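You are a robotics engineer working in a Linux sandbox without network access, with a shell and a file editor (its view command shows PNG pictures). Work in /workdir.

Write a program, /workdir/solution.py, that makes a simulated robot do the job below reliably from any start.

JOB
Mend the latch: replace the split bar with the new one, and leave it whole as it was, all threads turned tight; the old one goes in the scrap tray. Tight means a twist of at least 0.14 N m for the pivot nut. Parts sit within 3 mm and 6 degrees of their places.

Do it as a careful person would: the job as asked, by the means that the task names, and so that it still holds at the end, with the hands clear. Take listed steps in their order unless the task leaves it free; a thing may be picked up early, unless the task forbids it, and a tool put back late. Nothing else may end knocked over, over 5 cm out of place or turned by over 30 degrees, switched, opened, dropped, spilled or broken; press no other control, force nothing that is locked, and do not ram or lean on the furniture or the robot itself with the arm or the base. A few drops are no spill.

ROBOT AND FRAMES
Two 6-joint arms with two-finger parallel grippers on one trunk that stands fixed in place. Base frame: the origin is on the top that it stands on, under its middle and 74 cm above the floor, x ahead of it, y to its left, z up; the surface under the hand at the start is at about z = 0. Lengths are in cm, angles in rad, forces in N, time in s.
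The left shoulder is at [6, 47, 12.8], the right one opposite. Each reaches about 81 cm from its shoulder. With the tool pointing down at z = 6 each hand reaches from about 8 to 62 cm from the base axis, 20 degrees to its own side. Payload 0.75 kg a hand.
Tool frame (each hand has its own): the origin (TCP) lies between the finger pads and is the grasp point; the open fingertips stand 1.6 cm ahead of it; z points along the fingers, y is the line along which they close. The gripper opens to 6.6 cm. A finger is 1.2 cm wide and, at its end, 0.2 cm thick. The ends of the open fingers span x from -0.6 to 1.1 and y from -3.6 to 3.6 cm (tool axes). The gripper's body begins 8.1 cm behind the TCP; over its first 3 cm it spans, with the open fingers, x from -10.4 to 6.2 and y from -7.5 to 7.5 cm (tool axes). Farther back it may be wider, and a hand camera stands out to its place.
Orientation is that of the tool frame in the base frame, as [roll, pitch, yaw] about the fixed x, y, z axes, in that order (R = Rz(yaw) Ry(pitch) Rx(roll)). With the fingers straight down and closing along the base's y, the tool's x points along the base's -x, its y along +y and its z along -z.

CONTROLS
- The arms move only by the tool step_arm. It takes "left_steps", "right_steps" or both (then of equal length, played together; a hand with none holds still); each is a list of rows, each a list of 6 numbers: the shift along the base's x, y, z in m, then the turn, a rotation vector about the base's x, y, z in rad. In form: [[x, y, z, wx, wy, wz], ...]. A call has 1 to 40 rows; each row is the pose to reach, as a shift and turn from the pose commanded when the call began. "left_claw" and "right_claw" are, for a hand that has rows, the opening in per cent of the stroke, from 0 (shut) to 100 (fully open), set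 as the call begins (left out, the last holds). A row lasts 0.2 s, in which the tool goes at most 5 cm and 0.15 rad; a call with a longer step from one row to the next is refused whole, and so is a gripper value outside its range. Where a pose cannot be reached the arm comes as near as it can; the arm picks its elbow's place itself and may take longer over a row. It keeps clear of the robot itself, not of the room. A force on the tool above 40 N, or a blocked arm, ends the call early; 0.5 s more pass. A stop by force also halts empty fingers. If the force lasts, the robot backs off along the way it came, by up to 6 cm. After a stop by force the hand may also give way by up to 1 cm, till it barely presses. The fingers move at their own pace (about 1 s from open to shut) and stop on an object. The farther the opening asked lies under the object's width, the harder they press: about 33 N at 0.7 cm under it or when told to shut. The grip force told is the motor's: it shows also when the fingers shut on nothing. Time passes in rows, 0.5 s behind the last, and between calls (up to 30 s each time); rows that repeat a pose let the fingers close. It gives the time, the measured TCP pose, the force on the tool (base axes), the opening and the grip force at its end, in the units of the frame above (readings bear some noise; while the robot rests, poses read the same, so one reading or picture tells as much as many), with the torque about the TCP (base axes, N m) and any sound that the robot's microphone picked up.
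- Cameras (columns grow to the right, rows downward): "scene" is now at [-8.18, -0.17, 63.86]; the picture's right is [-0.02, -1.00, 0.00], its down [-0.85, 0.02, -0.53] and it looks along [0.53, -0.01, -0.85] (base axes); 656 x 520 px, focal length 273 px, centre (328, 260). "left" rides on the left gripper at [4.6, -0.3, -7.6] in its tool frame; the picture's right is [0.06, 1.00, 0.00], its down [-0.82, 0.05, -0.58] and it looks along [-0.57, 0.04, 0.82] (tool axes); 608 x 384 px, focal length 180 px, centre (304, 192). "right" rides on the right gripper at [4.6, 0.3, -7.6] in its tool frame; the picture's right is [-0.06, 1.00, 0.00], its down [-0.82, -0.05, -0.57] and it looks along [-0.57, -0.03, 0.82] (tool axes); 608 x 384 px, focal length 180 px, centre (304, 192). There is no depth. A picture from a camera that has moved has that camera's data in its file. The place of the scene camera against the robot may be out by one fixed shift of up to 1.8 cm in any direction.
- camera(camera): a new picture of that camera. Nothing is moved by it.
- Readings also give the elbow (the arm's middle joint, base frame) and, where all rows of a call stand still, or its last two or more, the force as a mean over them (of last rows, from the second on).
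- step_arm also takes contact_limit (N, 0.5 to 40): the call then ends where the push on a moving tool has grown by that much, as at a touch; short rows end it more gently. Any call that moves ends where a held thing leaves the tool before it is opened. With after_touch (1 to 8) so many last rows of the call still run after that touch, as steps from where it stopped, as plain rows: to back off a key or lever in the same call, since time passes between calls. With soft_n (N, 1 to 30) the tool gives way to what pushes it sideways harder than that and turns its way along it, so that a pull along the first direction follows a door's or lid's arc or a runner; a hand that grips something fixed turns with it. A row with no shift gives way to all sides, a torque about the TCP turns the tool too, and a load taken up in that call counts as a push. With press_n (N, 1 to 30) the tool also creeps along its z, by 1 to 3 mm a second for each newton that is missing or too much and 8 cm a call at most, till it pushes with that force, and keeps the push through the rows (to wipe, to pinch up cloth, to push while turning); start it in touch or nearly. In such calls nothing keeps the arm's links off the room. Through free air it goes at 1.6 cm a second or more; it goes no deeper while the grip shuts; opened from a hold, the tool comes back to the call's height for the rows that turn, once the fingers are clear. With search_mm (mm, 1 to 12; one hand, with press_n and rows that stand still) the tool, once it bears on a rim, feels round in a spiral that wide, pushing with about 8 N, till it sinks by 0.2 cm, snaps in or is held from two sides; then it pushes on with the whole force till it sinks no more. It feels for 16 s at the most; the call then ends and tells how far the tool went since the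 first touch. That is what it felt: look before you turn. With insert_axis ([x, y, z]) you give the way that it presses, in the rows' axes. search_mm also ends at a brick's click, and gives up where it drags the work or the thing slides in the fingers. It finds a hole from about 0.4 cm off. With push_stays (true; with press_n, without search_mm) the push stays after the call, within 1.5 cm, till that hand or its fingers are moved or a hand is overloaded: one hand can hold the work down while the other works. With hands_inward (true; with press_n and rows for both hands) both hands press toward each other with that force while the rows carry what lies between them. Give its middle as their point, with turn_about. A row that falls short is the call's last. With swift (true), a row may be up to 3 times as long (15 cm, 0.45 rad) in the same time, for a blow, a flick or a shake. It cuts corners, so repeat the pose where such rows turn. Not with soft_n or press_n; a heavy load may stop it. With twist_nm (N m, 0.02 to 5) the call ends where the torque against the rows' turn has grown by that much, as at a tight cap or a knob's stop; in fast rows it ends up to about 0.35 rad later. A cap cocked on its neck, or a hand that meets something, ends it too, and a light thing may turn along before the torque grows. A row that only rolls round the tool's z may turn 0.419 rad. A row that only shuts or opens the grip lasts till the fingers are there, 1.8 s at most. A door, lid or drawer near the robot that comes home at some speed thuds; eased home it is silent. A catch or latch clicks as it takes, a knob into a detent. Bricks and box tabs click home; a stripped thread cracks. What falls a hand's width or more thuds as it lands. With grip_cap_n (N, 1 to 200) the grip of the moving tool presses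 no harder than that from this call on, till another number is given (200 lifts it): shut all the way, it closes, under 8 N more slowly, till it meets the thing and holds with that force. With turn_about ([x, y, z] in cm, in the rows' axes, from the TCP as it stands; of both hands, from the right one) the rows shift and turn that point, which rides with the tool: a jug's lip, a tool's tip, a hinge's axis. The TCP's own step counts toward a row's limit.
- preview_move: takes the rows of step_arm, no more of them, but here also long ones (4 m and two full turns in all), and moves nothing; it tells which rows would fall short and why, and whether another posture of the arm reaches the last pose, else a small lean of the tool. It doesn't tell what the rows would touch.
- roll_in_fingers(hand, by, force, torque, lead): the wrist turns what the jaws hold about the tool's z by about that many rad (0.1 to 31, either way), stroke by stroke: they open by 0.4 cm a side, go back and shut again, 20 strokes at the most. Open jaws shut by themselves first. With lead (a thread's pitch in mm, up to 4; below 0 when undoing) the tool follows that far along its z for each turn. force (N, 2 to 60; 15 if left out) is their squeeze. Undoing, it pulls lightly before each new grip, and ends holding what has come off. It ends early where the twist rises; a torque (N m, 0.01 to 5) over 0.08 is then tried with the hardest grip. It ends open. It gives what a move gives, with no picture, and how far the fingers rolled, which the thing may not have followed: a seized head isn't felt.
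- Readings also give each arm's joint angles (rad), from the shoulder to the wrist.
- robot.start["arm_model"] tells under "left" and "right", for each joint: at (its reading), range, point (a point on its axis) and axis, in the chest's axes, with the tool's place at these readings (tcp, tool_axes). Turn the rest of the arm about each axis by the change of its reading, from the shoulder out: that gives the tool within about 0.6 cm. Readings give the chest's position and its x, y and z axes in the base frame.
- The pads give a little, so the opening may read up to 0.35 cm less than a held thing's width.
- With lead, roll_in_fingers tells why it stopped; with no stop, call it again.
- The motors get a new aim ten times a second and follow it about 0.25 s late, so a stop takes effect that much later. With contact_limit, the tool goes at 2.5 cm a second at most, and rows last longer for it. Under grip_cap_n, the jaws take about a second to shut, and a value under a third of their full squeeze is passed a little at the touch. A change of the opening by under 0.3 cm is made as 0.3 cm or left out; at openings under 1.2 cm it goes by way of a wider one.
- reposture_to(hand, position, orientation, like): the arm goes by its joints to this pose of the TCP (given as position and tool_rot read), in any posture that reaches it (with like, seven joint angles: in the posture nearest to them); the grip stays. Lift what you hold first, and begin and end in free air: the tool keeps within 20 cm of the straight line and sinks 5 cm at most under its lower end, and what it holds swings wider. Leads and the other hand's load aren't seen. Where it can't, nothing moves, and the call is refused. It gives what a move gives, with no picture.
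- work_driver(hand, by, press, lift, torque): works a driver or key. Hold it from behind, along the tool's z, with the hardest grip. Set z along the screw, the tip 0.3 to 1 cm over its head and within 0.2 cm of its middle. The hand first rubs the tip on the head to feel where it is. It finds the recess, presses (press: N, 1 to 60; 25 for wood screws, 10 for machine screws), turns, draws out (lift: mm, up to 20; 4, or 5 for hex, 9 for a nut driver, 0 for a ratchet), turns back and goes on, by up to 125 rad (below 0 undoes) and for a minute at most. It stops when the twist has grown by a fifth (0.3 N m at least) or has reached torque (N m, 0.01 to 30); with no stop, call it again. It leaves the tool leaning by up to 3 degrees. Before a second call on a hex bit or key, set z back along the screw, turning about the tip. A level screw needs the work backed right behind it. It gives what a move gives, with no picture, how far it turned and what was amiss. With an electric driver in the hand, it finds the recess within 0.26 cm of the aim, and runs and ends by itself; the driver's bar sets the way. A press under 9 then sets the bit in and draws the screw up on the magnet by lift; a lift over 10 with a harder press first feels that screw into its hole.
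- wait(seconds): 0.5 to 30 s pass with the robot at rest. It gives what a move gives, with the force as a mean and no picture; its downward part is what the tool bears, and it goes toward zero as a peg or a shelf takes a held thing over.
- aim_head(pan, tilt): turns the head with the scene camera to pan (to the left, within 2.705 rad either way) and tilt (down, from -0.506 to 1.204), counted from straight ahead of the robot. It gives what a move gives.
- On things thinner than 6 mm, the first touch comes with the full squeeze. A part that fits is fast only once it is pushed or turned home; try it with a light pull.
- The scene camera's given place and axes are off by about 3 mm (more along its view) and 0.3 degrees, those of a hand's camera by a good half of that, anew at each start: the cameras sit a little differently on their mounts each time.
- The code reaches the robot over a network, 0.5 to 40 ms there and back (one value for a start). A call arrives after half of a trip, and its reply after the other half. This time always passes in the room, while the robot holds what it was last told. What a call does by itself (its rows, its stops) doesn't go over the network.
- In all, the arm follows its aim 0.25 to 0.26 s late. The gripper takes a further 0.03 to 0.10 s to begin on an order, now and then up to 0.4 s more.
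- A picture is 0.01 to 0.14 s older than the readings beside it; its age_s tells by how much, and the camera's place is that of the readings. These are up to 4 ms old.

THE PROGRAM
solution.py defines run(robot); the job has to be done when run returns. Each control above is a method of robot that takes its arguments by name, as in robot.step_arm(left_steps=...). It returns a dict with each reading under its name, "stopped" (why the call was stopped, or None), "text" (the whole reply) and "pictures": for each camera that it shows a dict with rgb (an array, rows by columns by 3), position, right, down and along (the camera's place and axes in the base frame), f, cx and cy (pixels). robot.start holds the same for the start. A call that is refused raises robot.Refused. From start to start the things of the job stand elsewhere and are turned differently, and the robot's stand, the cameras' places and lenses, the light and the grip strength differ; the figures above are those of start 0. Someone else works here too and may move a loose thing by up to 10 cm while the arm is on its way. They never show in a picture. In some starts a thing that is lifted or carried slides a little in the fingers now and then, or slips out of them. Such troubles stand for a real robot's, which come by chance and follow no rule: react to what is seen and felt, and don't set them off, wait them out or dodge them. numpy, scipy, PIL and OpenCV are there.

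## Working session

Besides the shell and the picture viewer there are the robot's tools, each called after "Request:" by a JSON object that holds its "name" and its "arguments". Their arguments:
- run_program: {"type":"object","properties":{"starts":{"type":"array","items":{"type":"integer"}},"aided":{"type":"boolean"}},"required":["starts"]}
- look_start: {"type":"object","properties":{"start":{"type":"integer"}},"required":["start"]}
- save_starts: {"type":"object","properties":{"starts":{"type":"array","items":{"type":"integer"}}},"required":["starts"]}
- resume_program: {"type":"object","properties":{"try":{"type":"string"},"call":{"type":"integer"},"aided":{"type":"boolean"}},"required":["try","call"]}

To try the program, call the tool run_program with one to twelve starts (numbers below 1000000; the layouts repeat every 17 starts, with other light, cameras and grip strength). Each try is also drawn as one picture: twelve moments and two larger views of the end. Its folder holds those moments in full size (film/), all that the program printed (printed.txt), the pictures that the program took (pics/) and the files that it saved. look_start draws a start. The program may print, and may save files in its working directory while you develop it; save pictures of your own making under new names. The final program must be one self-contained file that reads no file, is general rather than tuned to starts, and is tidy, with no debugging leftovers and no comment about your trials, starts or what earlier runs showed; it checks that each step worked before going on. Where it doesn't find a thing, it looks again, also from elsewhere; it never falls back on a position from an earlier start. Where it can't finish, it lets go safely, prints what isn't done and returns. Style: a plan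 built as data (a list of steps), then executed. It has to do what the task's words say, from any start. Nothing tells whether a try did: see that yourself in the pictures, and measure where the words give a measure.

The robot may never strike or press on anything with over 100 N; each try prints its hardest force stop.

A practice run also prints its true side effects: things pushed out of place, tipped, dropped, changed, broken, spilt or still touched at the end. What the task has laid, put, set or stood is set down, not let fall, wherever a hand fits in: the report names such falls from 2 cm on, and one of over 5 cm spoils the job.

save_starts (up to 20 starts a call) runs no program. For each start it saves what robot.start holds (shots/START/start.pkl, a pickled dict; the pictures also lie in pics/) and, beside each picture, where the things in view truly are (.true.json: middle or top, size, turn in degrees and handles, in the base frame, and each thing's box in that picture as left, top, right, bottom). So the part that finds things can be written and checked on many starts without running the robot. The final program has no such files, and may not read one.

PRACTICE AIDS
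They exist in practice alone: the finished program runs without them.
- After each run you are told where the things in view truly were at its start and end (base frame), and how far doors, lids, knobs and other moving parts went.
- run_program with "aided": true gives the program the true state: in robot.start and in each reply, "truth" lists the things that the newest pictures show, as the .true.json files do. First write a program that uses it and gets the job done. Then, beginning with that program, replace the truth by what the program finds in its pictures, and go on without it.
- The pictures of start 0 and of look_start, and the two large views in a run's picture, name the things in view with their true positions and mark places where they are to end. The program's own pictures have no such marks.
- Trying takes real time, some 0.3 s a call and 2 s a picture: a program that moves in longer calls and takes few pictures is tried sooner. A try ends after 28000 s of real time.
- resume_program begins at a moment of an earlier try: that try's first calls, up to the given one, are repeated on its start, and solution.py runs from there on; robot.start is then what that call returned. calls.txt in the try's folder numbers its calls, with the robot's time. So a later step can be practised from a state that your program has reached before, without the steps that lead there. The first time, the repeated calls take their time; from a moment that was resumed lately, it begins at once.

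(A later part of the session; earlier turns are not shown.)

```bash
cd /workdir && wc -l src/*.py dev/*.py && cat src/a_head.py src/b_models.py
```

```text
    76 src/a_head.py
   104 src/b_models.py
   272 src/c_vision.py
   211 src/d_arms.py
   255 src/e_bench.py
   128 src/f_routes.py
   218 src/g_skills.py
   217 src/h_plan.py
    94 dev/ba.py
    13 dev/build.py
    16 dev/e1.py
    14 dev/e2.py
    24 dev/e3.py
    37 dev/e4.py
    31 dev/e5.py
    30 dev/e6.py
    22 dev/e7.py
     7 dev/ed.py
     2 dev/full.py
    89 dev/harness.py
    20 dev/id.py
    14 dev/id2.py
    13 dev/id3.py
    24 dev/l.py
    47 dev/lib0.py
    14 dev/mont.py
    30 dev/refit.py
    19 dev/show.py
    23 dev/t1.py
    17 dev/t10.py
    14 dev/t11.py
    20 dev/t12.py
    35 dev/t2.py
    17 dev/t3.py
    22 dev/t4.py
    28 dev/t5.py
    17 dev/t6.py
    37 dev/t7.py
     8 dev/t8.py
    32 dev/t9.py
    22 dev/vt.py
    45 dev/x1.py
    23 dev/x2.py
    15 dev/x3.py
    25 dev/x4.py
    22 dev/x5.py
    28 dev/x6.py
    30 dev/x7.py
    23 dev/x8.py
     9 dev/x9.py
    12 dev/z1.py
  2565 total
"""Mend the door latch: swap the split bar for the new one.

Lengths are in cm and angles in rad. A pose is a 4x4 matrix in the base frame.
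The arms' readings are too coarse for the fits, so solid models of the parts
are laid over the pictures: the latch board tells where a hand truly is, and a
part's outline tells how it lies on the bench or in the fingers.
"""
import cv2
import numpy as np
from scipy.spatial import ConvexHull
from scipy.spatial.transform import Rotation

DEG = np.pi / 180
UP = np.array([0.0, 0.0, 1.0])


# ---------------------------------------------------------------- poses

def pose(position=(0, 0, 0), rotation=None):
    result = np.eye(4)
    result[:3, 3] = position
    if rotation is not None:
        result[:3, :3] = rotation
    return result


def rotation(vector):
    return Rotation.from_rotvec(vector).as_matrix()


def rotvec(matrix):
    return Rotation.from_matrix(matrix[:3, :3]).as_rotvec()


def flat(x, y, z=0.0, yaw=0.0):
    """An upright pose."""
    return pose((x, y, z), rotation(UP * yaw))


def inverse(frame):
    return pose(-frame[:3, :3].T @ frame[:3, 3], frame[:3, :3].T)


def apply(frame, points):
    return np.asarray(points, float) @ frame[:3, :3].T + frame[:3, 3]


def shifted(frame, shift):
    return pose(shift) @ frame


def raised(frame, height):
    """The pose lifted to at least this height."""
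    return shifted(frame, UP * max(0, height - frame[2, 3]))


def turned(frame, vector, about):
    """The pose turned by a rotation vector about a point."""
    return pose(about, rotation(vector)) @ pose(-np.asarray(about, float)) @ frame


def heading(frame):
    return np.arctan2(frame[1, 0], frame[0, 0])


def tilt(frame):
    return np.arccos(np.clip(frame[2, 2], -1, 1))


def wrap(angle):
    return (angle + np.pi) % (2 * np.pi) - np.pi


def norm(vector):
    return float(np.linalg.norm(vector))


# ---------------------------------------------------------------- models

# Colours of level faces against the bench: log brightness, log red/green, log green/blue.
COLOURS = {
    "plank": (0.55, -0.06, -0.05),
    "walnut": (-0.2, 0.08, -0.05),
    "beech": (0.2, 0.12, 0.2),
    "dowel": (-0.15, 0.16, 0.25),
    "grey": (0.1, -0.11, -0.15),
    "steel": (0.3, -0.07, -0.08),
    "red": (-0.3, 0.62, -0.1),
    "finger": (-1.0, -0.09, -0.15),
}
SIDE_SHADE = np.array([-0.9, 0.04, 0.08])
CHANNEL_WEIGHT = np.array([1.0, 4.0, 4.0])


class Solid:
    """A convex piece of a thing, with points spread along its edges."""

    def __init__(self, corners, colour, spacing=0.25, traced=True):
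        self.corners = np.asarray(corners, float)
        self.colour = np.array(COLOURS[colour])
        hull = ConvexHull(self.corners)
        self.planes, face = np.unique(hull.equations.round(5), axis=0, return_inverse=True)
        self.centre = self.corners.mean(0)
        self.radius = np.linalg.norm(self.corners - self.centre, axis=1).max()
        rows = []
        for i, j in np.ndindex(hull.neighbors.shape if traced else (0, 0)):
            one, other = face[i], face[hull.neighbors[i, j]]
            if one < other:
                a, b = self.corners[np.delete(hull.simplices[i], j)]
                count = max(1, round(norm(b - a) / spacing))
                rows += [[*(a + (b - a) * (k + 0.5) / count), *((b - a) / count),
                          *self.planes[one, :3], *self.planes[other, :3]] for k in range(count)]
        self.edges = np.array(rows).reshape(-1, 4, 3)


def box(xs, ys, zs, colour, **options):
    return Solid([(x, y, z) for x in xs for y in ys for z in zs], colour, **options)


def lathe(x, y, profile, colour, sides=20, **options):
    """An upright round piece; the profile lists (height, radius)."""
    angles = np.arange(sides) * 2 * np.pi / sides
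    return Solid([(x + r * np.cos(a), y + r * np.sin(a), z) for z, r in profile for a in angles],
                 colour, **options)


class Model:
    """The solids of a thing, and dark seams on it as pairs of end points."""

    def __init__(self, solids, seams=()):
        self.solids = solids
        self.corners = np.vstack([solid.corners for solid in solids])
        rows = []
        for a, b in np.array(seams, float):
            count = round(norm(b - a) / 0.35)
            rows += [[a + (b - a) * (k + 0.5) / count, (b - a) / count] for k in range(count)]
        self.seams = np.array(rows).reshape(-1, 2, 3)


def bar_model(colour):
    return Model([box((-1.4, 1.4), (-25.5, 1.5), (0, 1.48), colour, spacing=0.35),
                  lathe(0, -10.4, [(1.48, 0.65), (2.2, 0.65)], colour, 12),
                  lathe(0, -10.4, [(2.2, 0.65), (3.3, 1.2), (4.0, 0.9)], colour)])


def tray_model():
    rim = [(x * 3.6 + 1.4 * np.cos(a), y * 13.6 + 1.4 * np.sin(a))
           for turn, (x, y) in enumerate(((1, 1), (-1, 1), (-1, -1), (1, -1)))
           for a in (turn + np.array([0, 0.5, 1])) * np.pi / 2]
    walls = [Solid([(x * scale, y * scale, z) for x, y in (rim[k - 1], rim[k]) for z in (0, 3)
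                    for scale in (1, 0.99)], "red", spacing=0.6) for k in range(len(rim))]
    return Model(walls + [Solid([(x, y, z) for x, y in rim for z in (0, 0.4)], "red", traced=False)])


# The board's origin is under the stud and the bars' in their holes; the latch points along -y.
MODELS = {
    "board": Model(
        [box((-7.47, 7.47), (-27, 5.5), (0, 2.2), "plank", spacing=0.35),
         box((-5.85, -1.42), (-25.8, -23.45), (2.2, 4.87), "walnut"),
         box((-5.85, 0.4), (-25.8, -23.45), (3.88, 4.87), "walnut"),
         lathe(-2.48, -16, [(2.2, 0.36), (3.35, 0.36)], "dowel", 12),
         lathe(3.72, -16, [(2.2, 0.36), (3.35, 0.36)], "dowel", 12),
         lathe(0, 0, [(2.2, 0.4), (4.7, 0.4)], "steel", 12, traced=False)],
        [((-7.3, y, 2.2), (7.3, y, 2.2)) for y in (-3.66, -12.86, -22.13)]),
    "tray": tray_model(),
    "old bar": bar_model("grey"),
    "new bar": bar_model("beech"),
    "staple": Model([box((-4.17, 4.17), (-1.18, 1.18), (1.7, 2.7), "walnut"),
                     box((-4.17, -2.0), (-1.18, 1.18), (0, 2.7), "walnut"),
                     box((2.1, 4.17), (-1.18, 1.18), (0, 2.7), "walnut")]),
    "nut": Model([lathe(0, 0, [(0, 1.88), (0.35, 1.88), (2.1, 1.62), (2.5, 1.34)], "walnut", 32)]),
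}

FINGER_OUTLINE = [(0.7, 0, 1.8), (-0.7, 0, 1.8), (0.7, 0.3, 1.8), (-0.7, 0.3, 1.8),
                  (-3.1, 0.6, -5.2), (-3.1, 3.0, -5.2), (2.1, 2.5, -3.6), (1.5, 0.5, -3.6)]
KNUCKLE_OUTLINE = [(x, y, z) for y in (0.6, 3.4) for x, z in
                   ((2.2, -3.4), (2.7, -4.5), (2.4, -5.8), (1.4, -7.5), (-2.6, -7.5), (-2.6, -5))]
FINGERS = {side: Model([Solid(np.array(outline) * (1, side, 1), "finger", traced=False)
                        for outline in (FINGER_OUTLINE, KNUCKLE_OUTLINE)]) for side in (-1, 1)}
```

```bash
cd /workdir && cat src/c_vision.py src/d_arms.py
```

```text
# ---------------------------------------------------------------- vision

class Picture:
    """A picture and its camera, whose axes are right, down and along."""

    def __init__(self, data, camera=None):
        self.rgb = data["rgb"].astype(np.float32) + 6
        self.size = np.array(self.rgb.shape[1::-1])
        self.f = data["f"]
        self.middle = np.array([data["cx"], data["cy"]]) - 0.5
        axes = np.column_stack([data["right"], data["down"], data["along"]])
        self.camera = camera if camera is not None else pose(
            data["position"], Rotation.from_matrix(axes).as_matrix())
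        self.smooth = cv2.GaussianBlur(self.rgb, (0, 0), 0.8)
        self.cache = {}

    def project(self, points):
        local = (points - self.camera[:3, 3]) @ self.camera[:3, :3]
        depth = np.maximum(local[..., 2:], 0.5)
        return self.middle + self.f * local[..., :2] / depth, depth[..., 0]

    def rays(self, pixels):
        local = np.column_stack([(pixels - self.middle) / self.f, np.ones(len(pixels))])
        return local @ self.camera[:3, :3].T

    def inside(self, pixels, margin=4):
        return np.all((pixels > margin) & (pixels < self.size - 1 - margin), axis=-1)

    def slopes(self, blur):
        """Colour gradients and a dark-line response, about one for a unit step."""
        if blur not in self.cache:
            colours = cv2.GaussianBlur(tones(self.smooth), (0, 0), blur)
            gain = 2.5 * np.hypot(blur, 1.2)
            slopes = [cv2.Sobel(colours, cv2.CV_32F, *order, ksize=3) * (gain / 8)
                      for order in ((1, 0), (0, 1))]
            line = cv2.Laplacian(colours[..., 0], cv2.CV_32F) * (gain ** 3 / 6)
            self.cache[blur] = np.dstack(slopes + [line])
        return self.cache[blur]


def tones(rgb):
    red, green, blue = np.moveaxis(np.log(rgb), -1, 0)
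    return np.stack([(red + green + blue) / 3, red - green, green - blue], -1)


def sample(image, pixels):
    grid = pixels.astype(np.float32)
    return cv2.remap(image, grid[..., 0], grid[..., 1], cv2.INTER_LINEAR,
                     borderMode=cv2.BORDER_REPLICATE)


def cast(picture, pixels, things):
    """Depth and expected colour at these pixels; things are (model, pose) pairs."""
    rays = picture.rays(pixels)
    depths = np.full(len(rays), np.inf)
    colours = np.zeros((len(rays), 3))
    for model, place in things:
        origin = apply(inverse(place), picture.camera[:3, 3])
        local = rays @ place[:3, :3]
        units = local / np.linalg.norm(local, axis=1, keepdims=True)
        for solid in model.solids:
            offset = solid.centre - origin
            near = np.flatnonzero(offset @ offset - (units @ offset) ** 2 < solid.radius ** 2)
            if not len(near):
                continue
            rate = local[near] @ solid.planes[:, :3].T
            rate[np.abs(rate) < 1e-9] = 1e-9
            reach = -(solid.planes[:, :3] @ origin + solid.planes[:, 3]) / rate
            entries = np.where(rate < 0, reach, -np.inf)
            entry, leave = entries.max(1), np.where(rate > 0, reach, np.inf).min(1)
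            hit = (entry < leave) & (entry > 0) & (entry < depths[near])
            upward = solid.planes[entries.argmax(1)[hit], :3] @ place[2, :3]
            depths[near[hit]] = entry[hit]
            colours[near[hit]] = solid.colour + np.outer(1 - np.maximum(upward, 0), SIDE_SHADE)
    return depths, colours


class Outline:
    """The visible edge points of a thing, each with the colour step expected across it."""

    def __init__(self, picture, model, place, others):
        eye = apply(inverse(place), picture.camera[:3, 3])
        edges = np.concatenate([solid.edges for solid in model.solids])
        facing = np.einsum("nkj,nj->nk", edges[:, 2:], eye - edges[:, 0]) > 0
        sharp = np.einsum("nj,nj->n", edges[:, 2], edges[:, 3]) < 0.5
        keep = (facing[:, 0] != facing[:, 1]) | (facing.all(1) & sharp)
        local = np.concatenate([edges[keep, :2], model.seams])
        seam = np.arange(len(local)) >= keep.sum()
        points = apply(place, local[:, 0])
        pixels, depth = picture.project(points)
        along = picture.project(apply(place, local.sum(1)))[0] - pixels
        length = np.linalg.norm(along, axis=1) + 1e-9
        normal = along[:, ::-1] * (1, -1) / length[:, None]
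        offsets = np.array([-5.0, -1.5, 1.5, 5.0])
        probes = pixels + offsets[:, None, None] * normal
        own, colours = cast(picture, probes.reshape(-1, 2), [(model, place)])
        rest, backdrop = cast(picture, probes.reshape(-1, 2), others)
        colours = np.where((own < rest)[:, None], colours, backdrop).reshape(4, -1, 3)
        slack = 0.15 + np.abs(offsets)[:, None] * 3 * depth / picture.f
        hidden = (np.any(rest.reshape(4, -1) < depth - slack, axis=0)
                  | (cast(picture, pixels, [(model, place)])[0] < depth - 0.1))
        step, wide_step = (colours[[2, 3]] - colours[[1, 0]]) * CHANNEL_WEIGHT
        contrast = np.linalg.norm(step, axis=1)
        distinct = (contrast > 0.25) & (np.einsum("nk,nk->n", step, step + wide_step) > 0.4 * contrast)
        keep = picture.inside(pixels) & (depth > 1) & ~hidden & np.where(seam, contrast < 0.6, distinct)
        self.local, self.points, self.normal = local[keep, 0], points[keep], normal[keep]
        self.seam = seam[keep]
        self.weight = np.minimum(length[keep] / 5, 1)
        self.direction = step[keep] * CHANNEL_WEIGHT / np.maximum(contrast[keep, None], 0.25)
        self.direction[self.seam] = (1, 0, 0)
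        self.contrast = np.where(seam, 0.3, np.clip(0.5 * contrast, 0.2, 0.35))[keep]

    def scores(self, picture, points, blur):
        """How well the picture bears out each of many placings of the points."""
        pixels = picture.project(points)[0]
        index = np.clip(np.rint(pixels), 0, picture.size - 1).astype(int)
        wanted = np.column_stack([self.direction * self.normal[:, :1],
                                  self.direction * self.normal[:, 1:], np.zeros(len(self.seam))])
        wanted[self.seam] = (0, 0, 0, 0, 0, 0, 1)
        found = np.einsum("hnk,nk->hn", picture.slopes(blur)[index[..., 1], index[..., 0]],
                          (wanted / self.contrast[:, None]).astype(np.float32))
        found = np.tanh(np.maximum(found, -0.3)) * picture.inside(pixels, 0)
        return found @ self.weight / self.weight.sum()

    def measure(self, picture, pixels, reach):
        """The distance from each pixel to its edge along the normal, and that edge's strength."""
        offsets = np.arange(-reach - 2.5, reach + 2.6, 0.5)
        tangent = self.normal[:, ::-1] * (1, -1)
        line = pixels[:, None] + offsets[:, None] * self.normal[:, None]
        profile = sum(sample(picture.smooth, line + k * tangent[:, None]) for k in (-1.5, 0, 1.5))
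        red, green, blue = np.moveaxis(profile / profile.mean(1, keepdims=True), -1, 0)
        profile = np.einsum("knm,nk->nm", np.array([(red + green + blue) / 3, red - green,
                                                    green - blue]), self.direction)
        response = np.where(self.seam[:, None],
                            (profile[:, :-8] + profile[:, 8:] - 2 * profile[:, 4:-4]),
                            (profile[:, 6:-2] - profile[:, 2:-6]) * 1.7) / self.contrast[:, None]
        before, middle, after = response[:, :-2], response[:, 1:-1], response[:, 2:]
        offsets = offsets[5:-5]
        merit = np.tanh(middle / 1.5) * np.exp(-0.5 * (offsets / reach) ** 2)
        merit[(middle < before) | (middle < after)] = 0
        rows, best = np.arange(len(pixels)), merit.argmax(1)
        before, middle, after = before[rows, best], middle[rows, best], after[rows, best]
        nudge = 0.25 * (after - before) / np.maximum(2 * middle - before - after, 1e-6)
        strength = np.where(merit[rows, best] > 0, np.clip((middle - 0.25) / 0.5, 0, 1), 0)
        return offsets[best] + np.clip(nudge, -0.5, 0.5), strength


class Fit:
    """A thing's pose in a picture. Support is the share of its outline that was found."""

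    def __init__(self, place, support=0.0, extent=0.0):
        self.pose, self.support, self.extent = place, support, extent


def share(slope, borne, weight):
    """The share of an outline that is borne out, with extra weight on its weakest direction."""
    overall = borne.sum() / weight.sum()
    units = slope / (np.linalg.norm(slope, axis=1, keepdims=True) + 1e-9)
    found = (units.T * borne) @ units + 2 * overall * np.eye(2)
    wanted = (units.T * weight) @ units + 2 * np.eye(2)
    return 0.7 * overall + 0.3 * np.linalg.eigvals(np.linalg.solve(wanted, found)).real.min()


def fit(picture, model, guess, pivot, spread, others=(), carried=()):
    """Lay a model over a picture.

    The guess may be off by `spread`: shifts along and turns about the axes of
    the pose `pivot`. `others` stay where they are; `carried` move with the model.
    """
    spread = np.asarray(spread, float)

    def motion(change):
        return pivot @ pose(change[:3], rotation(change[3:])) @ inverse(pivot)

    def trace(change):
        move = motion(change)
        return Outline(picture, model, move @ guess,
                       list(others) + [(thing, move @ place) for thing, place in carried])

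    def placings(outline, changes):
        points = apply(inverse(pivot) @ guess, outline.local)
        moved = points @ rotation(changes[:, 3:]).transpose(0, 2, 1) + changes[:, None, :3]
        return apply(pivot, moved)

    def refine(change, reaches):
        for reach in reaches:
            outline = trace(change)
            if outline.weight.sum() < 4:
                return Fit(guess), -1.0
            nudged = change + np.vstack([np.zeros(6), np.eye(6) * 1e-4])
            pixels = picture.project(placings(outline, nudged))[0]
            slope = np.einsum("knj,nj->nk", pixels[1:] - pixels[0], outline.normal) / 1e-4
            distance, strength = outline.measure(picture, pixels[0], reach)
            step = np.zeros(6)
            for scale in (reach, reach / 2, reach / 3, reach / 4):
                miss = distance - slope @ step
                weight = outline.weight * strength / (1 + (miss / scale) ** 2) ** 2 / 1.5
                certainty = slope.T @ (slope * weight[:, None]) + np.diag(spread ** -2)
                step = np.linalg.solve(certainty, slope.T @ (weight * distance) - change / spread ** 2)
            change = change + step
        borne = outline.weight * strength * np.exp(-(miss / 1.5) ** 4)
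        result = Fit(motion(change) @ guess, share(slope[:, :2], borne, outline.weight), borne.sum())
        result.change = change; result.debug = (outline, pixels[0], distance, strength, miss)
        return result, result.support - 0.004 * np.sum((change / spread) ** 2)

    starts = [np.zeros(6)]
    outline = trace(starts[0])
    if outline.weight.sum() >= 4:
        random = np.random.default_rng(0)
        changes = random.normal(size=(1500, 6)) * spread
        for blur, width in ((5, 0.4), (3.5, 0.2), (2, 0.1), (1, 0)):
            scores = (outline.scores(picture, placings(outline, changes), blur)
                      - 0.004 * np.sum((changes / spread) ** 2, axis=1))
            best = changes[np.argsort(-scores)[:25]]
            changes = np.vstack([best, np.repeat(best, 30, axis=0)
                                 + random.normal(size=(750, 6)) * spread * width])
        starts.append(best[0])
    return max((refine(start, (6, 4, 3, 2.5)) for start in starts), key=lambda pair: pair[1])[0]


CELL = 0.45
BENCH = np.stack(np.meshgrid(np.arange(-4, 62, CELL), np.arange(-62, 48, CELL), indexing="ij"), -1)


def candidates(picture, model, resting, others, carried, count):
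    """The best matches of a thing's drawing with the bench seen from above, as (x, y, yaw).

    `resting` is the thing's pose when it lies centred on the origin.
    """
    def plane(points):
        return picture.project(np.dstack([points, np.full(points.shape[:2], 2.0)]))

    def total(image, kernel):
        return cv2.filter2D(image, -1, kernel, borderType=cv2.BORDER_CONSTANT)

    pixels, depth = plane(BENCH)
    seen = picture.inside(pixels) & (depth > 1)
    if seen.sum() < 500:
        return
    colours = tones(sample(picture.smooth, pixels))
    colours -= cast(picture, pixels.reshape(-1, 2), others)[1].reshape(colours.shape)
    colours = (colours - np.median(colours[seen], axis=0)) * seen[..., None] * CHANNEL_WEIGHT
    layers = np.moveaxis(colours, -1, 0).astype(np.float32)
    energy = np.sum(layers ** 2, axis=0)

    half = np.abs(apply(resting, model.corners)).max(0)[:2]
    reach = int(norm(half + 2) / CELL)
    offsets = np.moveaxis(np.mgrid[-reach:reach + 1, -reach:reach + 1], 0, -1) * CELL
    middle = np.average(BENCH[seen], axis=0, weights=depth[seen] ** -2)
    middle = middle if norm(middle - (28, 0)) > 25 else np.array([28.0, 0.0])
    yaws = np.linspace(0, 2 * np.pi, 4 * int(np.clip(1.3 * half.max(), 3, 15)), endpoint=False)
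    scores = []
    for yaw in yaws:
        window = (np.abs(offsets @ flat(0, 0, 0, yaw)[:2, :2]) < half + 2).all(-1)
        place = flat(*middle, 0, yaw) @ resting
        things = [(model, place)] + [(thing, place @ seat) for thing, seat in carried]
        drawing = np.zeros(window.shape + (3,))
        drawing[window] = cast(picture, plane(middle + offsets)[0][window], things)[1]
        drawing = cv2.GaussianBlur(drawing * CHANNEL_WEIGHT, (0, 0), 1)
        drawing = (drawing - drawing[window].mean(0)) * window[..., None]
        mean = window / window.sum()
        spread = total(energy, mean) - sum(total(layer, mean) ** 2 for layer in layers)
        match = sum(total(layer, drawing[..., k] / window.sum()) for k, layer in enumerate(layers))
        scores.append(2 * match / (spread + np.sum(drawing ** 2) / window.sum()))
    best, choice = np.max(scores, axis=0), np.argmax(scores, axis=0)
    for _ in range(count):
        cell = np.unravel_index(best.argmax(), best.shape)
        if best[cell] < 0.1:
            return
        yield (*BENCH[cell], yaws[choice[cell]])
        best[np.linalg.norm(BENCH - BENCH[cell], axis=-1) < max(half.max() / 2, 2.5)] = 0

# ---------------------------------------------------------------- arms

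JOINTS = [0, 1, 3, 4, 5, 6]
PLAY = np.array([0.0045, 0.011, 0.007, 0.0015, 0.002, 0.0045])  # lag of each joint under friction
SAG = -0.021  # the tool's pitch lags its command by this much under gravity
STROKE = 6.6
WRIST_LENGTH = 20.0
FULL_REACH = 58.5
ROLL_LIMIT = 2.85


class Mishap(Exception):
    """Something went otherwise than planned."""


def downward(x, y, z, yaw):
    """A tool pose with the fingers down; at yaw 0 the hand's camera is on the -x side."""
    return flat(x, y, z, yaw) @ pose(rotation=np.diag([-1.0, 1.0, -1.0]))


def difference(goal, start):
    return np.concatenate([goal[:3, 3] - start[:3, 3], rotvec(goal @ inverse(start))])


def displaced(frame, change):
    return pose(frame[:3, 3] + change[:3], rotation(change[3:]) @ frame[:3, :3])


class Hand:
    """One arm. Poses given to it are true ones: `error` leads from the read pose to the true."""

    def __init__(self, robot, name):
        self.robot, self.name = robot, name
        self.side = 1 if name == "left" else -1
        self.model = robot.start["arm_model"][name]
        self.chest = pose(robot.start["chest position"], np.transpose(robot.start["chest axes"]))
        self.shoulder = apply(self.chest, self.model["point"][1])
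        self.note(robot.start)
        self.mount = inverse(self.read) @ Picture(robot.start["pictures"][name]).camera
        self.error = np.zeros(6)
        self.sighted = False
        self.slack = np.zeros(6)
        self.held = self.hold = None
        self.heard = ""

    def note(self, reply):
        self.read = pose(reply[self.name + "_position"],
                         Rotation.from_euler("xyz", reply[self.name + "_tool_rot"]).as_matrix())
        self.angles = np.array(reply[self.name + "_joint angles"])[JOINTS]
        self.width = reply[self.name + "_width"]
        self.force = np.array(reply[self.name + "_wrist_force"])
        self.torque = np.array(reply[self.name + "_ft_torque"])

    @property
    def tool(self):
        return displaced(self.read, self.error)

    @property
    def emptied(self):
        return self.held is not None and self.width < 1.2

    def picture(self):
        picture = Picture(self.robot.camera(camera=self.name)["pictures"][self.name])
        self.read = picture.camera @ inverse(self.mount)
        picture.camera = self.tool @ self.mount
        return picture

    def fingers(self):
        return [(model, self.tool @ pose((0, side * self.width / 2, 0)))
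                for side, model in FINGERS.items()]

    def kinematics(self, angles):
        """The tool's pose and the Jacobian at these joint angles."""
        frame, axes, points = self.chest, [], []
        for joint, angle in zip(JOINTS, angles):
            axis, point = np.array(self.model["axis"][joint]), self.model["point"][joint]
            axes.append(frame[:3, :3] @ axis)
            points.append(apply(frame, point))
            frame = frame @ turned(np.eye(4), axis * (angle - self.model["at"][joint]), point)
        tool = frame @ pose(self.model["tcp"], np.transpose(self.model["tool_axes"]))
        return tool, np.hstack([np.cross(axes, tool[:3, 3] - points), axes]).T

    def bearing(self, point):
        return np.arctan2(*(point - self.shoulder)[1::-1])

    def roll(self, tool):
        """How far the wrist is turned from its middle at this pose, seen from above."""
        return wrap(heading(tool) - np.pi - self.bearing(tool[:3, 3]))

    def strain(self, tool):
        """Zero for an easy pose, over one for a pose out of reach."""
        stretch = norm(apply(displaced(tool, -self.error), (0, 0, -WRIST_LENGTH)) - self.shoulder)
        return max(0, 1 + (stretch - FULL_REACH) / 8, 1 + (abs(self.roll(tool)) - ROLL_LIMIT) / 0.2)

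    def path(self, start, goal, pivot=(0, 0, 0), stride=2.5, swing=0.12):
        """Poses that take a point of the tool straight to its goal, within the wrist's range."""
        spin = (self.roll(goal) - self.roll(start)
                + self.bearing(goal[:3, 3]) - self.bearing(start[:3, 3]))
        lean = rotvec(inverse(flat(0, 0, 0, spin)) @ goal @ inverse(start))
        origin = apply(start, pivot)
        shift = apply(goal, pivot) - origin
        angle = abs(spin) + norm(lean)
        count = int(max((norm(shift) + angle * norm(pivot)) / stride, angle / swing)) + 1
        return [shifted(turned(turned(start, lean * part, origin), UP * spin * part, origin),
                        shift * part) for part in np.arange(1, count + 1) / count]

    @staticmethod
    def aim(tool, jacobian, slack):
        """The command under which the arm rests at this pose."""
        return displaced(tool, jacobian @ (slack * PLAY) + (0, 0, 0, *SAG * jacobian[3:, 4]))

    def command(self, rows, opening=None, **options):
        """Play rows of shifts and turns; tell why they were stopped, if so."""
        options[self.name + "_steps"] = (np.array(rows) / (100, 100, 100, 1, 1, 1)).tolist()
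        if opening is not None:
            options[self.name + "_claw"] = float(np.clip(100 * opening / STROKE, 0, 100))
        reply, before = self.robot.step_arm(**options), self.angles
        self.note(reply)
        self.slack = np.where(np.abs(self.angles - before) > 0.3 * PLAY,
                              np.sign(self.angles - before), self.slack)
        self.heard += " ".join(line for line in reply["text"].splitlines() if "heard" in line)
        if self.emptied:
            raise Mishap(f"the {self.held} slipped out of the {self.name} hand")
        return reply["stopped"]

    def follow(self, path, opening=None, **options):
        """Go through these poses, leading each joint by its play; tell why it stopped, if so."""
        while path:
            angles, slack = self.angles, self.slack
            model, jacobian = self.kinematics(angles)
            offset, aim = difference(self.read, model), self.aim(self.read, jacobian, slack)
            rows = []
            while path and len(rows) < 38 and not (rows and norm(rows[-1][3:]) > 2.8):
                goal, before = displaced(path.pop(0), -self.error), angles
                for _ in range(2):
                    change = np.linalg.solve(jacobian, difference(goal, displaced(model, offset)))
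                    angles = angles + np.clip(change, -0.3, 0.3)
                    model, jacobian = self.kinematics(angles)
                slack = np.where(np.abs(angles - before) > 0.15 * PLAY, np.sign(angles - before), slack)
                rows.append(difference(self.aim(goal, jacobian, slack), aim))
            rows = self.eased(rows)
            stopped = self.command(rows + rows[-1:], opening, **options)
            self.slack = np.zeros(6) if stopped else np.clip(slack + (angles - self.angles) / PLAY, -1, 1)
            if stopped or norm(difference(goal, self.read)[:3]) > 4:
                return stopped or "it fell short"
        return None

    @staticmethod
    def eased(rows):
        """The rows with any step that is too long for one row cut down to size."""
        result, last = [], np.eye(4)
        for row in rows:
            step = difference(displaced(np.eye(4), row), last)
            last = displaced(last, step / max(1, norm(step[:3]) / 4.8, norm(step[3:]) / 0.148))
            result.append(difference(last, np.eye(4)))
        return result

    def move(self, goal, opening=None, stride=2.5, **options):
        return self.follow(self.path(self.tool, goal, stride=stride), opening, **options)

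    def settle(self, goal, tolerance=0.15):
        """Close in on a pose nearby; tell how far off the tool stays."""
        for attempt in range(6):
            miss = difference(goal, self.tool)
            off = max(norm(miss[:3] * (1, 1, 0.6)), 8 * norm(miss[3:]))
            if off < tolerance or attempt == 5:
                return off
            if self.move(goal):
                raise Mishap(f"the {self.name} hand met something")

    def approach(self, goal):
        """Come down to a pose nearby, each time from the same side, so that friction repeats."""
        jacobian = self.kinematics(self.angles)[1]
        descent = np.linalg.solve(jacobian, (0, 0, -1, 0, 0, 0))
        sense = np.where(descent > 0, 1, -1)
        run_up = jacobian @ (-sense * np.maximum(1.2 * np.abs(descent), 4 * PLAY))
        for _ in range(5):
            change = difference(goal, self.tool) + jacobian @ ((sense - self.slack) * PLAY)
            self.command(self.eased([change + run_up * part
                                     for part in (1, 1, 1, 0.7, 0.4, 0.2, 0.05, 0, 0)]))
            self.slack = sense
            miss = difference(goal, self.tool)
            if max(norm(miss[:3] * (1, 1, 0.6)), 15 * norm(miss[3:])) < 0.14:
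                return

    def shove(self, direction, reach):
        """Push sideways and let off again with the wrist alone, which has the least friction."""
        wrist = self.kinematics(self.angles)[1][:, 3:5]
        row = wrist @ np.linalg.solve(wrist[:2], direction / norm(direction)) * reach
        self.command([row * part for part in (0.2, 0.4, 0.6, 0.8, 1, 1, 0.5, 0.1)])

    def press(self, force):
        """Push straight down with this force, and let off again."""
        for newtons, rows in ((force, 15), (1, 8)):
            self.command(np.zeros((rows, 6)), press_n=newtons, insert_axis=[0, 0, -1])

    def jaws(self, opening, **options):
        self.command(np.zeros((1, 6)), opening, **options)

    def spin(self, angle, pace=0.4, **options):
        """Turn the last joint alone, anticlockwise from above; tell why it stopped, if so."""
        axis = -self.aim(self.read, self.kinematics(self.angles)[1], self.slack)[:3, 2]
        calls = int(abs(angle) / pace / 39) + 1
        count = int(abs(angle) / calls / pace) + 1
        rows = [[0, 0, 0, *(axis * angle / calls * (k + 1) / count)] for k in range(count)]
        for _ in range(calls):
            stopped = self.command(rows, **options)
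            if stopped:
                return stopped
        return None
```

```bash
cd /workdir && cat src/e_bench.py src/f_routes.py
```

```text
# ---------------------------------------------------------------- the bench and what lies on it

BOARD_TOP = 2.2
SEATS = {"old bar": flat(0, 0, BOARD_TOP), "new bar": flat(0, 0, BOARD_TOP),
         "staple": flat(0.62, -16, BOARD_TOP), "nut": flat(0, 0, 3.68)}
WIDTHS = {"old bar": 2.8, "new bar": 2.8, "staple": 2.4, "nut": 3.2}
TRAVEL_HEIGHT = 11.0
HEAD_AIMS = [(0.0, 1.0), (0.4, 1.15), (-0.4, 1.15), (0.0, 0.8)]
LOOKOUTS = [(30, 10), (30, -10), (18, 25), (18, -25), (36, 30), (36, -30)]


def middle(name):
    """The pose of the middle of a thing's underside, in its own frame."""
    corners = MODELS[name].corners
    return flat(*(corners.min(0) + corners.max(0))[:2] / 2)


def turnings(name, place):
    """The poses in which a thing looks the same as in this one."""
    count = {"nut": 12, "staple": 2, "tray": 2}.get(name, 1)
    return [place @ flat(0, 0, 0, 2 * np.pi * k / count) for k in range(count)]


def nearest_turning(name, place, reference):
    return min(turnings(name, place), key=lambda one: norm(difference(one, reference)[3:]))


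def levelled(name, place):
    """The pose without the lean that a thing can't have at rest: only a bar's end may lie higher."""
    spot = place @ middle(name)
    slope = np.arcsin(spot[2, 1]) if name.endswith("bar") else 0
    return flat(*spot[:3, 3], heading(spot)) @ pose(rotation=rotation((slope, 0, 0))) @ inverse(middle(name))


def footprint(name, place, height=0.6):
    """Points all over a thing, at this height above its underside."""
    xs, ys = (np.linspace(low, high, int((high - low) / 1.5) + 2) for low, high in
              zip(MODELS[name].corners.min(0)[:2], MODELS[name].corners.max(0)[:2]))
    return apply(place, [(x, y, height) for x in xs for y in ys])


def clearance(points, things):
    """About how far the points stay from the things."""
    least = np.inf
    for model, place in things:
        local = apply(inverse(place), points)
        for solid in model.solids:
            least = min(least, (local @ solid.planes[:, :3].T + solid.planes[:, 3]).max(1).min())
    return least


def spreads(shift, rise, lean, yaw):
    return (shift, shift, rise, lean * DEG, lean * DEG, yaw * DEG)


def likelier(first, second):
    """The first fit, unless the picture bears out the second much better."""
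    return second if second.support > first.support + 0.15 else first


class Bench:
    """Where things are believed to be, and the looking that keeps the belief true."""

    def __init__(self, robot):
        self.robot = robot
        self.hands = [Hand(robot, "left"), Hand(robot, "right")]
        self.places = {}
        self.last_seen = {}
        self.fitted = {"old bar", "staple", "nut"}
        self.scene_error = np.eye(4)

    def holder(self, name):
        return next((hand for hand in self.hands if hand.held == name), None)

    def place(self, name):
        hand = self.holder(name)
        return hand.tool @ hand.hold if hand else self.places[name]

    def on_board(self, name):
        """A part's pose in the board's frame."""
        return inverse(self.places["board"]) @ self.place(name)

    def unseated(self, name):
        """How far a part is from its seat: across, and upward."""
        miss = (self.on_board(name) - SEATS[name])[:3, 3]
        return norm(miss[:2]), miss[2]

    def things(self, *but):
        return [(MODELS[name], self.place(name)) for name in self.places if name not in but]

    def forget(self, name):
        self.last_seen[name] = self.places.pop(name)
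        self.fitted.discard(name)

    def park(self, hand):
        goal = downward(24, 36 * hand.side, 25, 0)
        if norm(difference(goal, hand.tool)[:3]) > 4:
            above = raised(hand.tool, TRAVEL_HEIGHT + 2)
            if hand.follow(hand.path(hand.tool, above) + hand.path(above, goal, stride=4)):
                raise Mishap(f"the {hand.name} hand did not get back")

    def travel(self, hand, goal, opening=None):
        """Take the empty hand up, across and down to a pose, with the other one out of the way."""
        for other in self.hands:
            if other is not hand:
                self.park(other)
        corners = [hand.tool, raised(hand.tool, TRAVEL_HEIGHT), raised(goal, TRAVEL_HEIGHT), goal]
        path = [frame for a, b in zip(corners, corners[1:]) for frame in hand.path(a, b, stride=3.5)]
        if hand.follow(path, opening):
            raise Mishap(f"the {hand.name} hand did not get through")

    # Checking what is expected in a hand's picture.

    def sight_board(self, hand, picture):
        """Learn from the board where the hand truly is; tell whether the board was seen."""
        board = self.places["board"]
        with_hand = hand.fingers() + ([(MODELS[hand.held], self.place(hand.held))] if hand.held else [])
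        found = Fit(None)
        for spread in (spreads(0.35, 0.3, 1.2, 1.2), spreads(1.0, 0.8, 3, 3))[not hand.sighted:]:
            if found.support < 0.85:
                found = likelier(found, fit(picture, MODELS["board"], board, pose(hand.tool[:3, 3]),
                                            spread, with_hand, self.things("board", hand.held)))
        if found.support < 0.65 or found.extent < 50:
            return False
        hand.error = difference(board @ inverse(found.pose) @ hand.tool, hand.read)
        hand.sighted = True
        picture.camera = hand.tool @ hand.mount
        return True

    def sight_held(self, hand, picture):
        """Learn how the held part lies in the fingers; tell whether it was seen."""
        name = hand.held
        droop = 4 if name.endswith("bar") else 1
        found = Fit(None)
        for spread in ((0.25, 0.15, 0.15, 0.8 * DEG, droop * DEG, 1 * DEG),
                       (0.9, 0.2, 0.6, 1.5 * DEG, (4 + droop) * DEG, 1.5 * DEG)):
            if found.support < 0.85:
                found = likelier(found, fit(picture, MODELS[name], self.place(name), hand.tool,
                                            spread, hand.fingers() + self.things(name)))
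        if found.support < 0.5:
            return False
        hand.hold = inverse(hand.tool) @ found.pose
        return True

    def sight_part(self, hand, name, doubt=1.0):
        """Take a picture and learn where a loose thing lies; tell how far it was from the belief."""
        picture = hand.picture()
        rise, lean = (0.12, 0.5) if self.sight_board(hand, picture) else (0.5, 1.5)
        guess = levelled(name, self.places[name])
        pivot, others = guess @ middle(name), hand.fingers() + self.things(name)
        found = fit(picture, MODELS[name], guess, pivot,
                    spreads(0.7 * doubt, rise, lean, 3.5 * doubt), others)
        if found.support < 0.85:
            found = likelier(found, fit(picture, MODELS[name], guess, pivot,
                                        spreads(1.2, 0.8, 4, 6), others))
        if found.support < (0.6 if name in self.fitted else 0.8):
            found = likelier(found, self.best_match(picture, name, hand))
        if found.support < 0.6:
            self.forget(name)
            raise Mishap(f"the {name} is not where it was")
        self.places[name] = nearest_turning(name, found.pose, guess)
        return np.linalg.norm(apply(self.places[name] - guess, MODELS[name].corners), axis=1).max()

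    # Searching.

    def restings(self, picture, name, x, y, yaw):
        """Where a thing's middle may be that seems to lie here on the bench: on it, or on something."""
        if name not in SEATS:
            yield flat(x, y, 0, yaw)
            return
        eye, others = picture.camera[:3, 3], self.things(name)
        for level in (0, BOARD_TOP, 4.2):
            spot = flat(*(eye + ((x, y, 1) - eye) * (1 - level / (eye[2] - 1)))[:2], 0, yaw)
            points = footprint(name, spot @ inverse(middle(name)), 0.1)
            ground = next((z for z in np.arange(0, 7, 0.2) if clearance(points + UP * z, others) > 0), 7)
            if level == 0 or abs(ground - level) < 1.2:
                yield shifted(spot, UP * (ground if abs(ground - level) < 1.2 else 0))

    def best_match(self, picture, name, hand=None):
        """The likeliest pose of a thing anywhere in a picture."""
        model, resting = MODELS[name], inverse(middle(name))
        others = self.things(name) + (hand.fingers() if hand else [])
        riders = [(MODELS[part], SEATS[part]) for part in sorted(self.fitted) if name == "board"]
        spread = spreads(1, 0.5, 2, 4) if hand else spreads(1, 1 if riders else 0.2, 0.4, 2)
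        best = Fit(None)
        for x, y, yaw in candidates(picture, model, resting, others, riders, 3):
            for turn in (0,) if name in ("nut", "staple", "tray") else (0, np.pi):
                for pivot in self.restings(picture, name, x, y, yaw + turn):
                    found = fit(picture, model, pivot @ resting, pivot, spread, others,
                                [(part, pivot @ resting @ seat) for part, seat in riders])
                    if found.extent > (12 if hand else 4) and found.support > best.support:
                        best = found
            if best.support > 0.85:
                break
        return best

    def overview(self, aim):
        """A picture from the head, with the empty hands out of the way."""
        for hand in self.hands:
            if not any(one.held for one in self.hands):
                self.park(hand)
        self.robot.aim_head(pan=aim[0], tilt=aim[1])
        picture = Picture(self.robot.camera(camera="scene")["pictures"]["scene"])
        picture.camera = self.scene_error @ picture.camera
        return picture

    def close_view(self, spot):
        """The nearer hand and its picture of the bench round a spot."""
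        hand = self.hands[0 if spot[1] > 0 else 1]
        toward = np.array([*spot, 0]) - hand.shoulder * (1, 1, 0)
        stand = hand.shoulder + toward * np.clip(norm(toward) + 5, 22, 50) / norm(toward)
        self.travel(hand, downward(*stand[:2], 20, hand.bearing(stand)), STROKE)
        picture = hand.picture()
        self.sight_board(hand, picture)
        return hand, picture

    def views(self, name):
        """Pictures from one place after another, each with the hand that took it."""
        busy = [hand for hand in self.hands if hand.held]
        if name in self.last_seen:
            spot = (self.last_seen[name] @ middle(name))[:2, 3]
            yield (busy[0], busy[0].picture()) if busy else self.close_view(spot)
        for aim in HEAD_AIMS[:3]:
            yield None, self.overview(aim)
        for spot in [] if busy else LOOKOUTS:
            yield self.close_view(spot)

    def locate(self, name):
        """Search for a thing, unless its place is known."""
        if name in self.places:
            return
        for hand, picture in self.views(name):
            found = self.best_match(picture, name, hand)
            if found.support > 0.72:
                self.places[name] = nearest_turning(name, found.pose, self.last_seen.get(name, found.pose))
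                if name in SEATS and self.unseated(name)[0] < 0.5 and self.unseated(name)[1] < 2.2:
                    self.fitted.add(name)
                return
        raise Mishap(f"the {name} is nowhere to be seen")

    def survey(self):
        """Find the latch board, which gives the frame for all else, then the tray and the new bar."""
        for aim in HEAD_AIMS:
            if "board" not in self.places:
                found = self.best_match(self.overview(aim), "board")
                if found.support > 0.7:
                    board = flat(*found.pose[:2, 3], 0, heading(found.pose))
                    self.scene_error = pose(-UP * found.pose[2, 3])
                    self.places = {"board": board,
                                   **{name: board @ SEATS[name] for name in sorted(self.fitted)}}
        if "board" not in self.places:
            raise Mishap("the latch is nowhere to be seen")
        self.locate("tray")
        self.locate("new bar")

# ---------------------------------------------------------------- grips and routes

CARRY_HEIGHT = {"old bar": 7.0, "new bar": 7.0, "staple": 5.6, "nut": 5.4}
GAPE = 1.5  # how much wider than a part the fingers open


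def bar_grip(along, yaw=-np.pi / 2):
    """A grip this far from the hole; at the default yaw the camera looks along the bar at the hole."""
    return downward(0, -along, 1.85, yaw)


def grips(name, purpose):
    """Tool poses in a part's frame by which to "mount", "unmount" or just "move" it, best first."""
    if name == "nut":
        return [downward(0, 0, 2.3, turn * np.pi / 4) for turn in range(8)]
    if name == "staple":
        return [downward(0, 0, 3.3, yaw) for yaw in (0, np.pi)]
    if purpose == "move":
        return [bar_grip(along, yaw) for along in (13, 16, 8, 19, 5, 22)
                for yaw in (-np.pi / 2, np.pi / 2)]
    return [bar_grip(along) for along in ((1.5,) if purpose == "mount" else (1.5, 4, 5.5, 7))]


class Router:
    """Chooses hands, grips and ways by which the parts can be moved."""

    def __init__(self, bench):
        self.bench = bench

    def crowding(self, points):
        """How far points reach toward the robot itself, or past the latch where tall things stand."""
        local = apply(inverse(self.bench.places["board"]), points)
        depths = [np.minimum(local[:, 0] - 10, local[:, 1] + 34), local[:, 1] - 16,
                  7 - np.hypot(*points[:, :2].T)]
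        depths += [16 - np.hypot(*(points - hand.shoulder)[:, :2].T) for hand in self.bench.hands]
        return max(0, np.max(depths))

    def effort(self, hand, name, place, grip):
        """How awkward it is to hold a part so at this place; infinite where it can't be done."""
        tool = place @ grip
        strain = hand.strain(raised(place, CARRY_HEIGHT[name]) @ grip)
        if strain > 1:
            return np.inf
        outside = [(x * (0.7 + 0.25 * rise), y * ((WIDTHS[name] + GAPE) / 2 + 0.3 + 0.4 * rise), 1.6 - rise)
                   for x in (-1, 0, 1) for y in (-1, 1) for rise in (0.4, 1.5, 2.5)]
        room = clearance(apply(tool, outside), self.bench.things(name))
        trunk = np.hypot(*apply(tool, [(-10.4, 0, 0), (0, 0, 0), (6.2, 0, 0)])[:, :2].T).min()
        return (strain ** 2 + 0.03 * abs(hand.roll(tool))
                + 10 * max(0, 0.6 - room) + 0.3 * max(0, 11 - trunk))

    def takings(self, name, source, purpose):
        """The cost, hand and grip of each way to take a part that lies here."""
        return [(self.effort(hand, name, source, grip) + 0.1 * rank * (name != "nut"), hand, grip)
                for hand in self.bench.hands for rank, grip in enumerate(grips(name, purpose))]

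    def best_leg(self, name, source, takings, targets):
        """The cost, hand, grip and target of the easiest way to move a part in one go."""
        best = (np.inf, None, None, None)
        for taking, hand, grip in takings:
            for target in targets if taking < best[0] else ():
                cost = (taking + self.effort(hand, name, target, grip)
                        + 0.15 * abs(hand.roll(target @ grip) - hand.roll(source @ grip))
                        + 0.01 * norm((target @ grip - source @ grip)[:3, 3]))
                if cost < best[0]:
                    best = (cost, hand, grip, target)
        return best

    def free_spots(self, name):
        """Poses on the bench in front of the latch where a part can be laid, each with a cost."""
        others = self.bench.things(name)
        for x, y, turn in np.ndindex(5, 11, 18):
            place = flat(14 + 3 * x, 4 * y - 20, 0, turn * np.pi / 9) @ inverse(middle(name))
            points = footprint(name, place)
            room = clearance(points, others) if self.crowding(points - (2, 0, 0)) == 0 else 0
            if room > 1.2:
                yield place, 1.5 + max(0, 3 - room)

    def next_leg(self, name, targets, purpose):
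        """Hand, grip and target for a part's next move; the target is a stopover if one is needed."""
        source, hand = self.bench.place(name), self.bench.holder(name)
        if hand:
            grip = inverse(hand.hold)
            any_way = [(0, hand, grip)]
            suits = purpose != "mount" or not name.endswith("bar") or (
                norm((grip - bar_grip(1.5))[:2, 3]) < 1.5 and grip[1, 0] > 0)
            direct = any_way if suits else []
        else:
            any_way = self.takings(name, source, "unmount" if name in self.bench.fitted else "move")
            direct = self.takings(name, source, purpose) if purpose == "mount" else any_way
        best = self.best_leg(name, source, direct, targets)
        for spot, extra in self.free_spots(name) if best[0] > 3 else ():
            cost, *leg = self.best_leg(name, source, any_way, [spot])
            if cost + extra < best[0]:
                if targets:
                    cost += self.best_leg(name, spot, self.takings(name, spot, purpose), targets)[0]
                best = (cost + extra, *leg) if cost + extra < best[0] else best
        if best[0] == np.inf:
            raise Mishap(f"no hand can move the {name} from where it is")
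        return best[1:]

    def route(self, hand, goal):
        """Tool poses that carry the held part level to a pose, turning it where there is room."""
        centre = hand.hold @ middle(hand.held)
        underside, others = footprint(hand.held, hand.hold, 0), self.bench.things(hand.held)
        start, end = hand.tool, goal @ inverse(hand.hold)
        first, last = (start @ centre)[:3, 3], (end @ centre)[:3, 3]

        def through(corners):
            return [tool for a, b in zip(corners, corners[1:]) for tool in hand.path(a, b, centre[:3, 3], 2)]

        def room(path):
            return clearance(np.vstack([apply(tool, underside) for tool in path]), others)

        def cost(path):
            return (sum(self.crowding(apply(tool, underside)) ** 2 + 100 * max(0, hand.strain(tool) - 1)
                        for tool in path) + 0.02 * len(path) + max(0, 1.5 - room(path)))

        ways = [[start, end]]
        for x, part in np.ndindex(4, 5):
            via = first + (last - first) * part / 4
            via[0] = 20 + 4.5 * x
            ways.append([start, shifted(start, via - first), shifted(end, via - last), end])
        way = min(ways, key=lambda corners: cost(through(corners)))
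        for _ in range(10):
            if room(through(way)) < 0.5:
                way = [shifted(corner, UP * 0.5) for corner in way]
        return through([start] + way)
```

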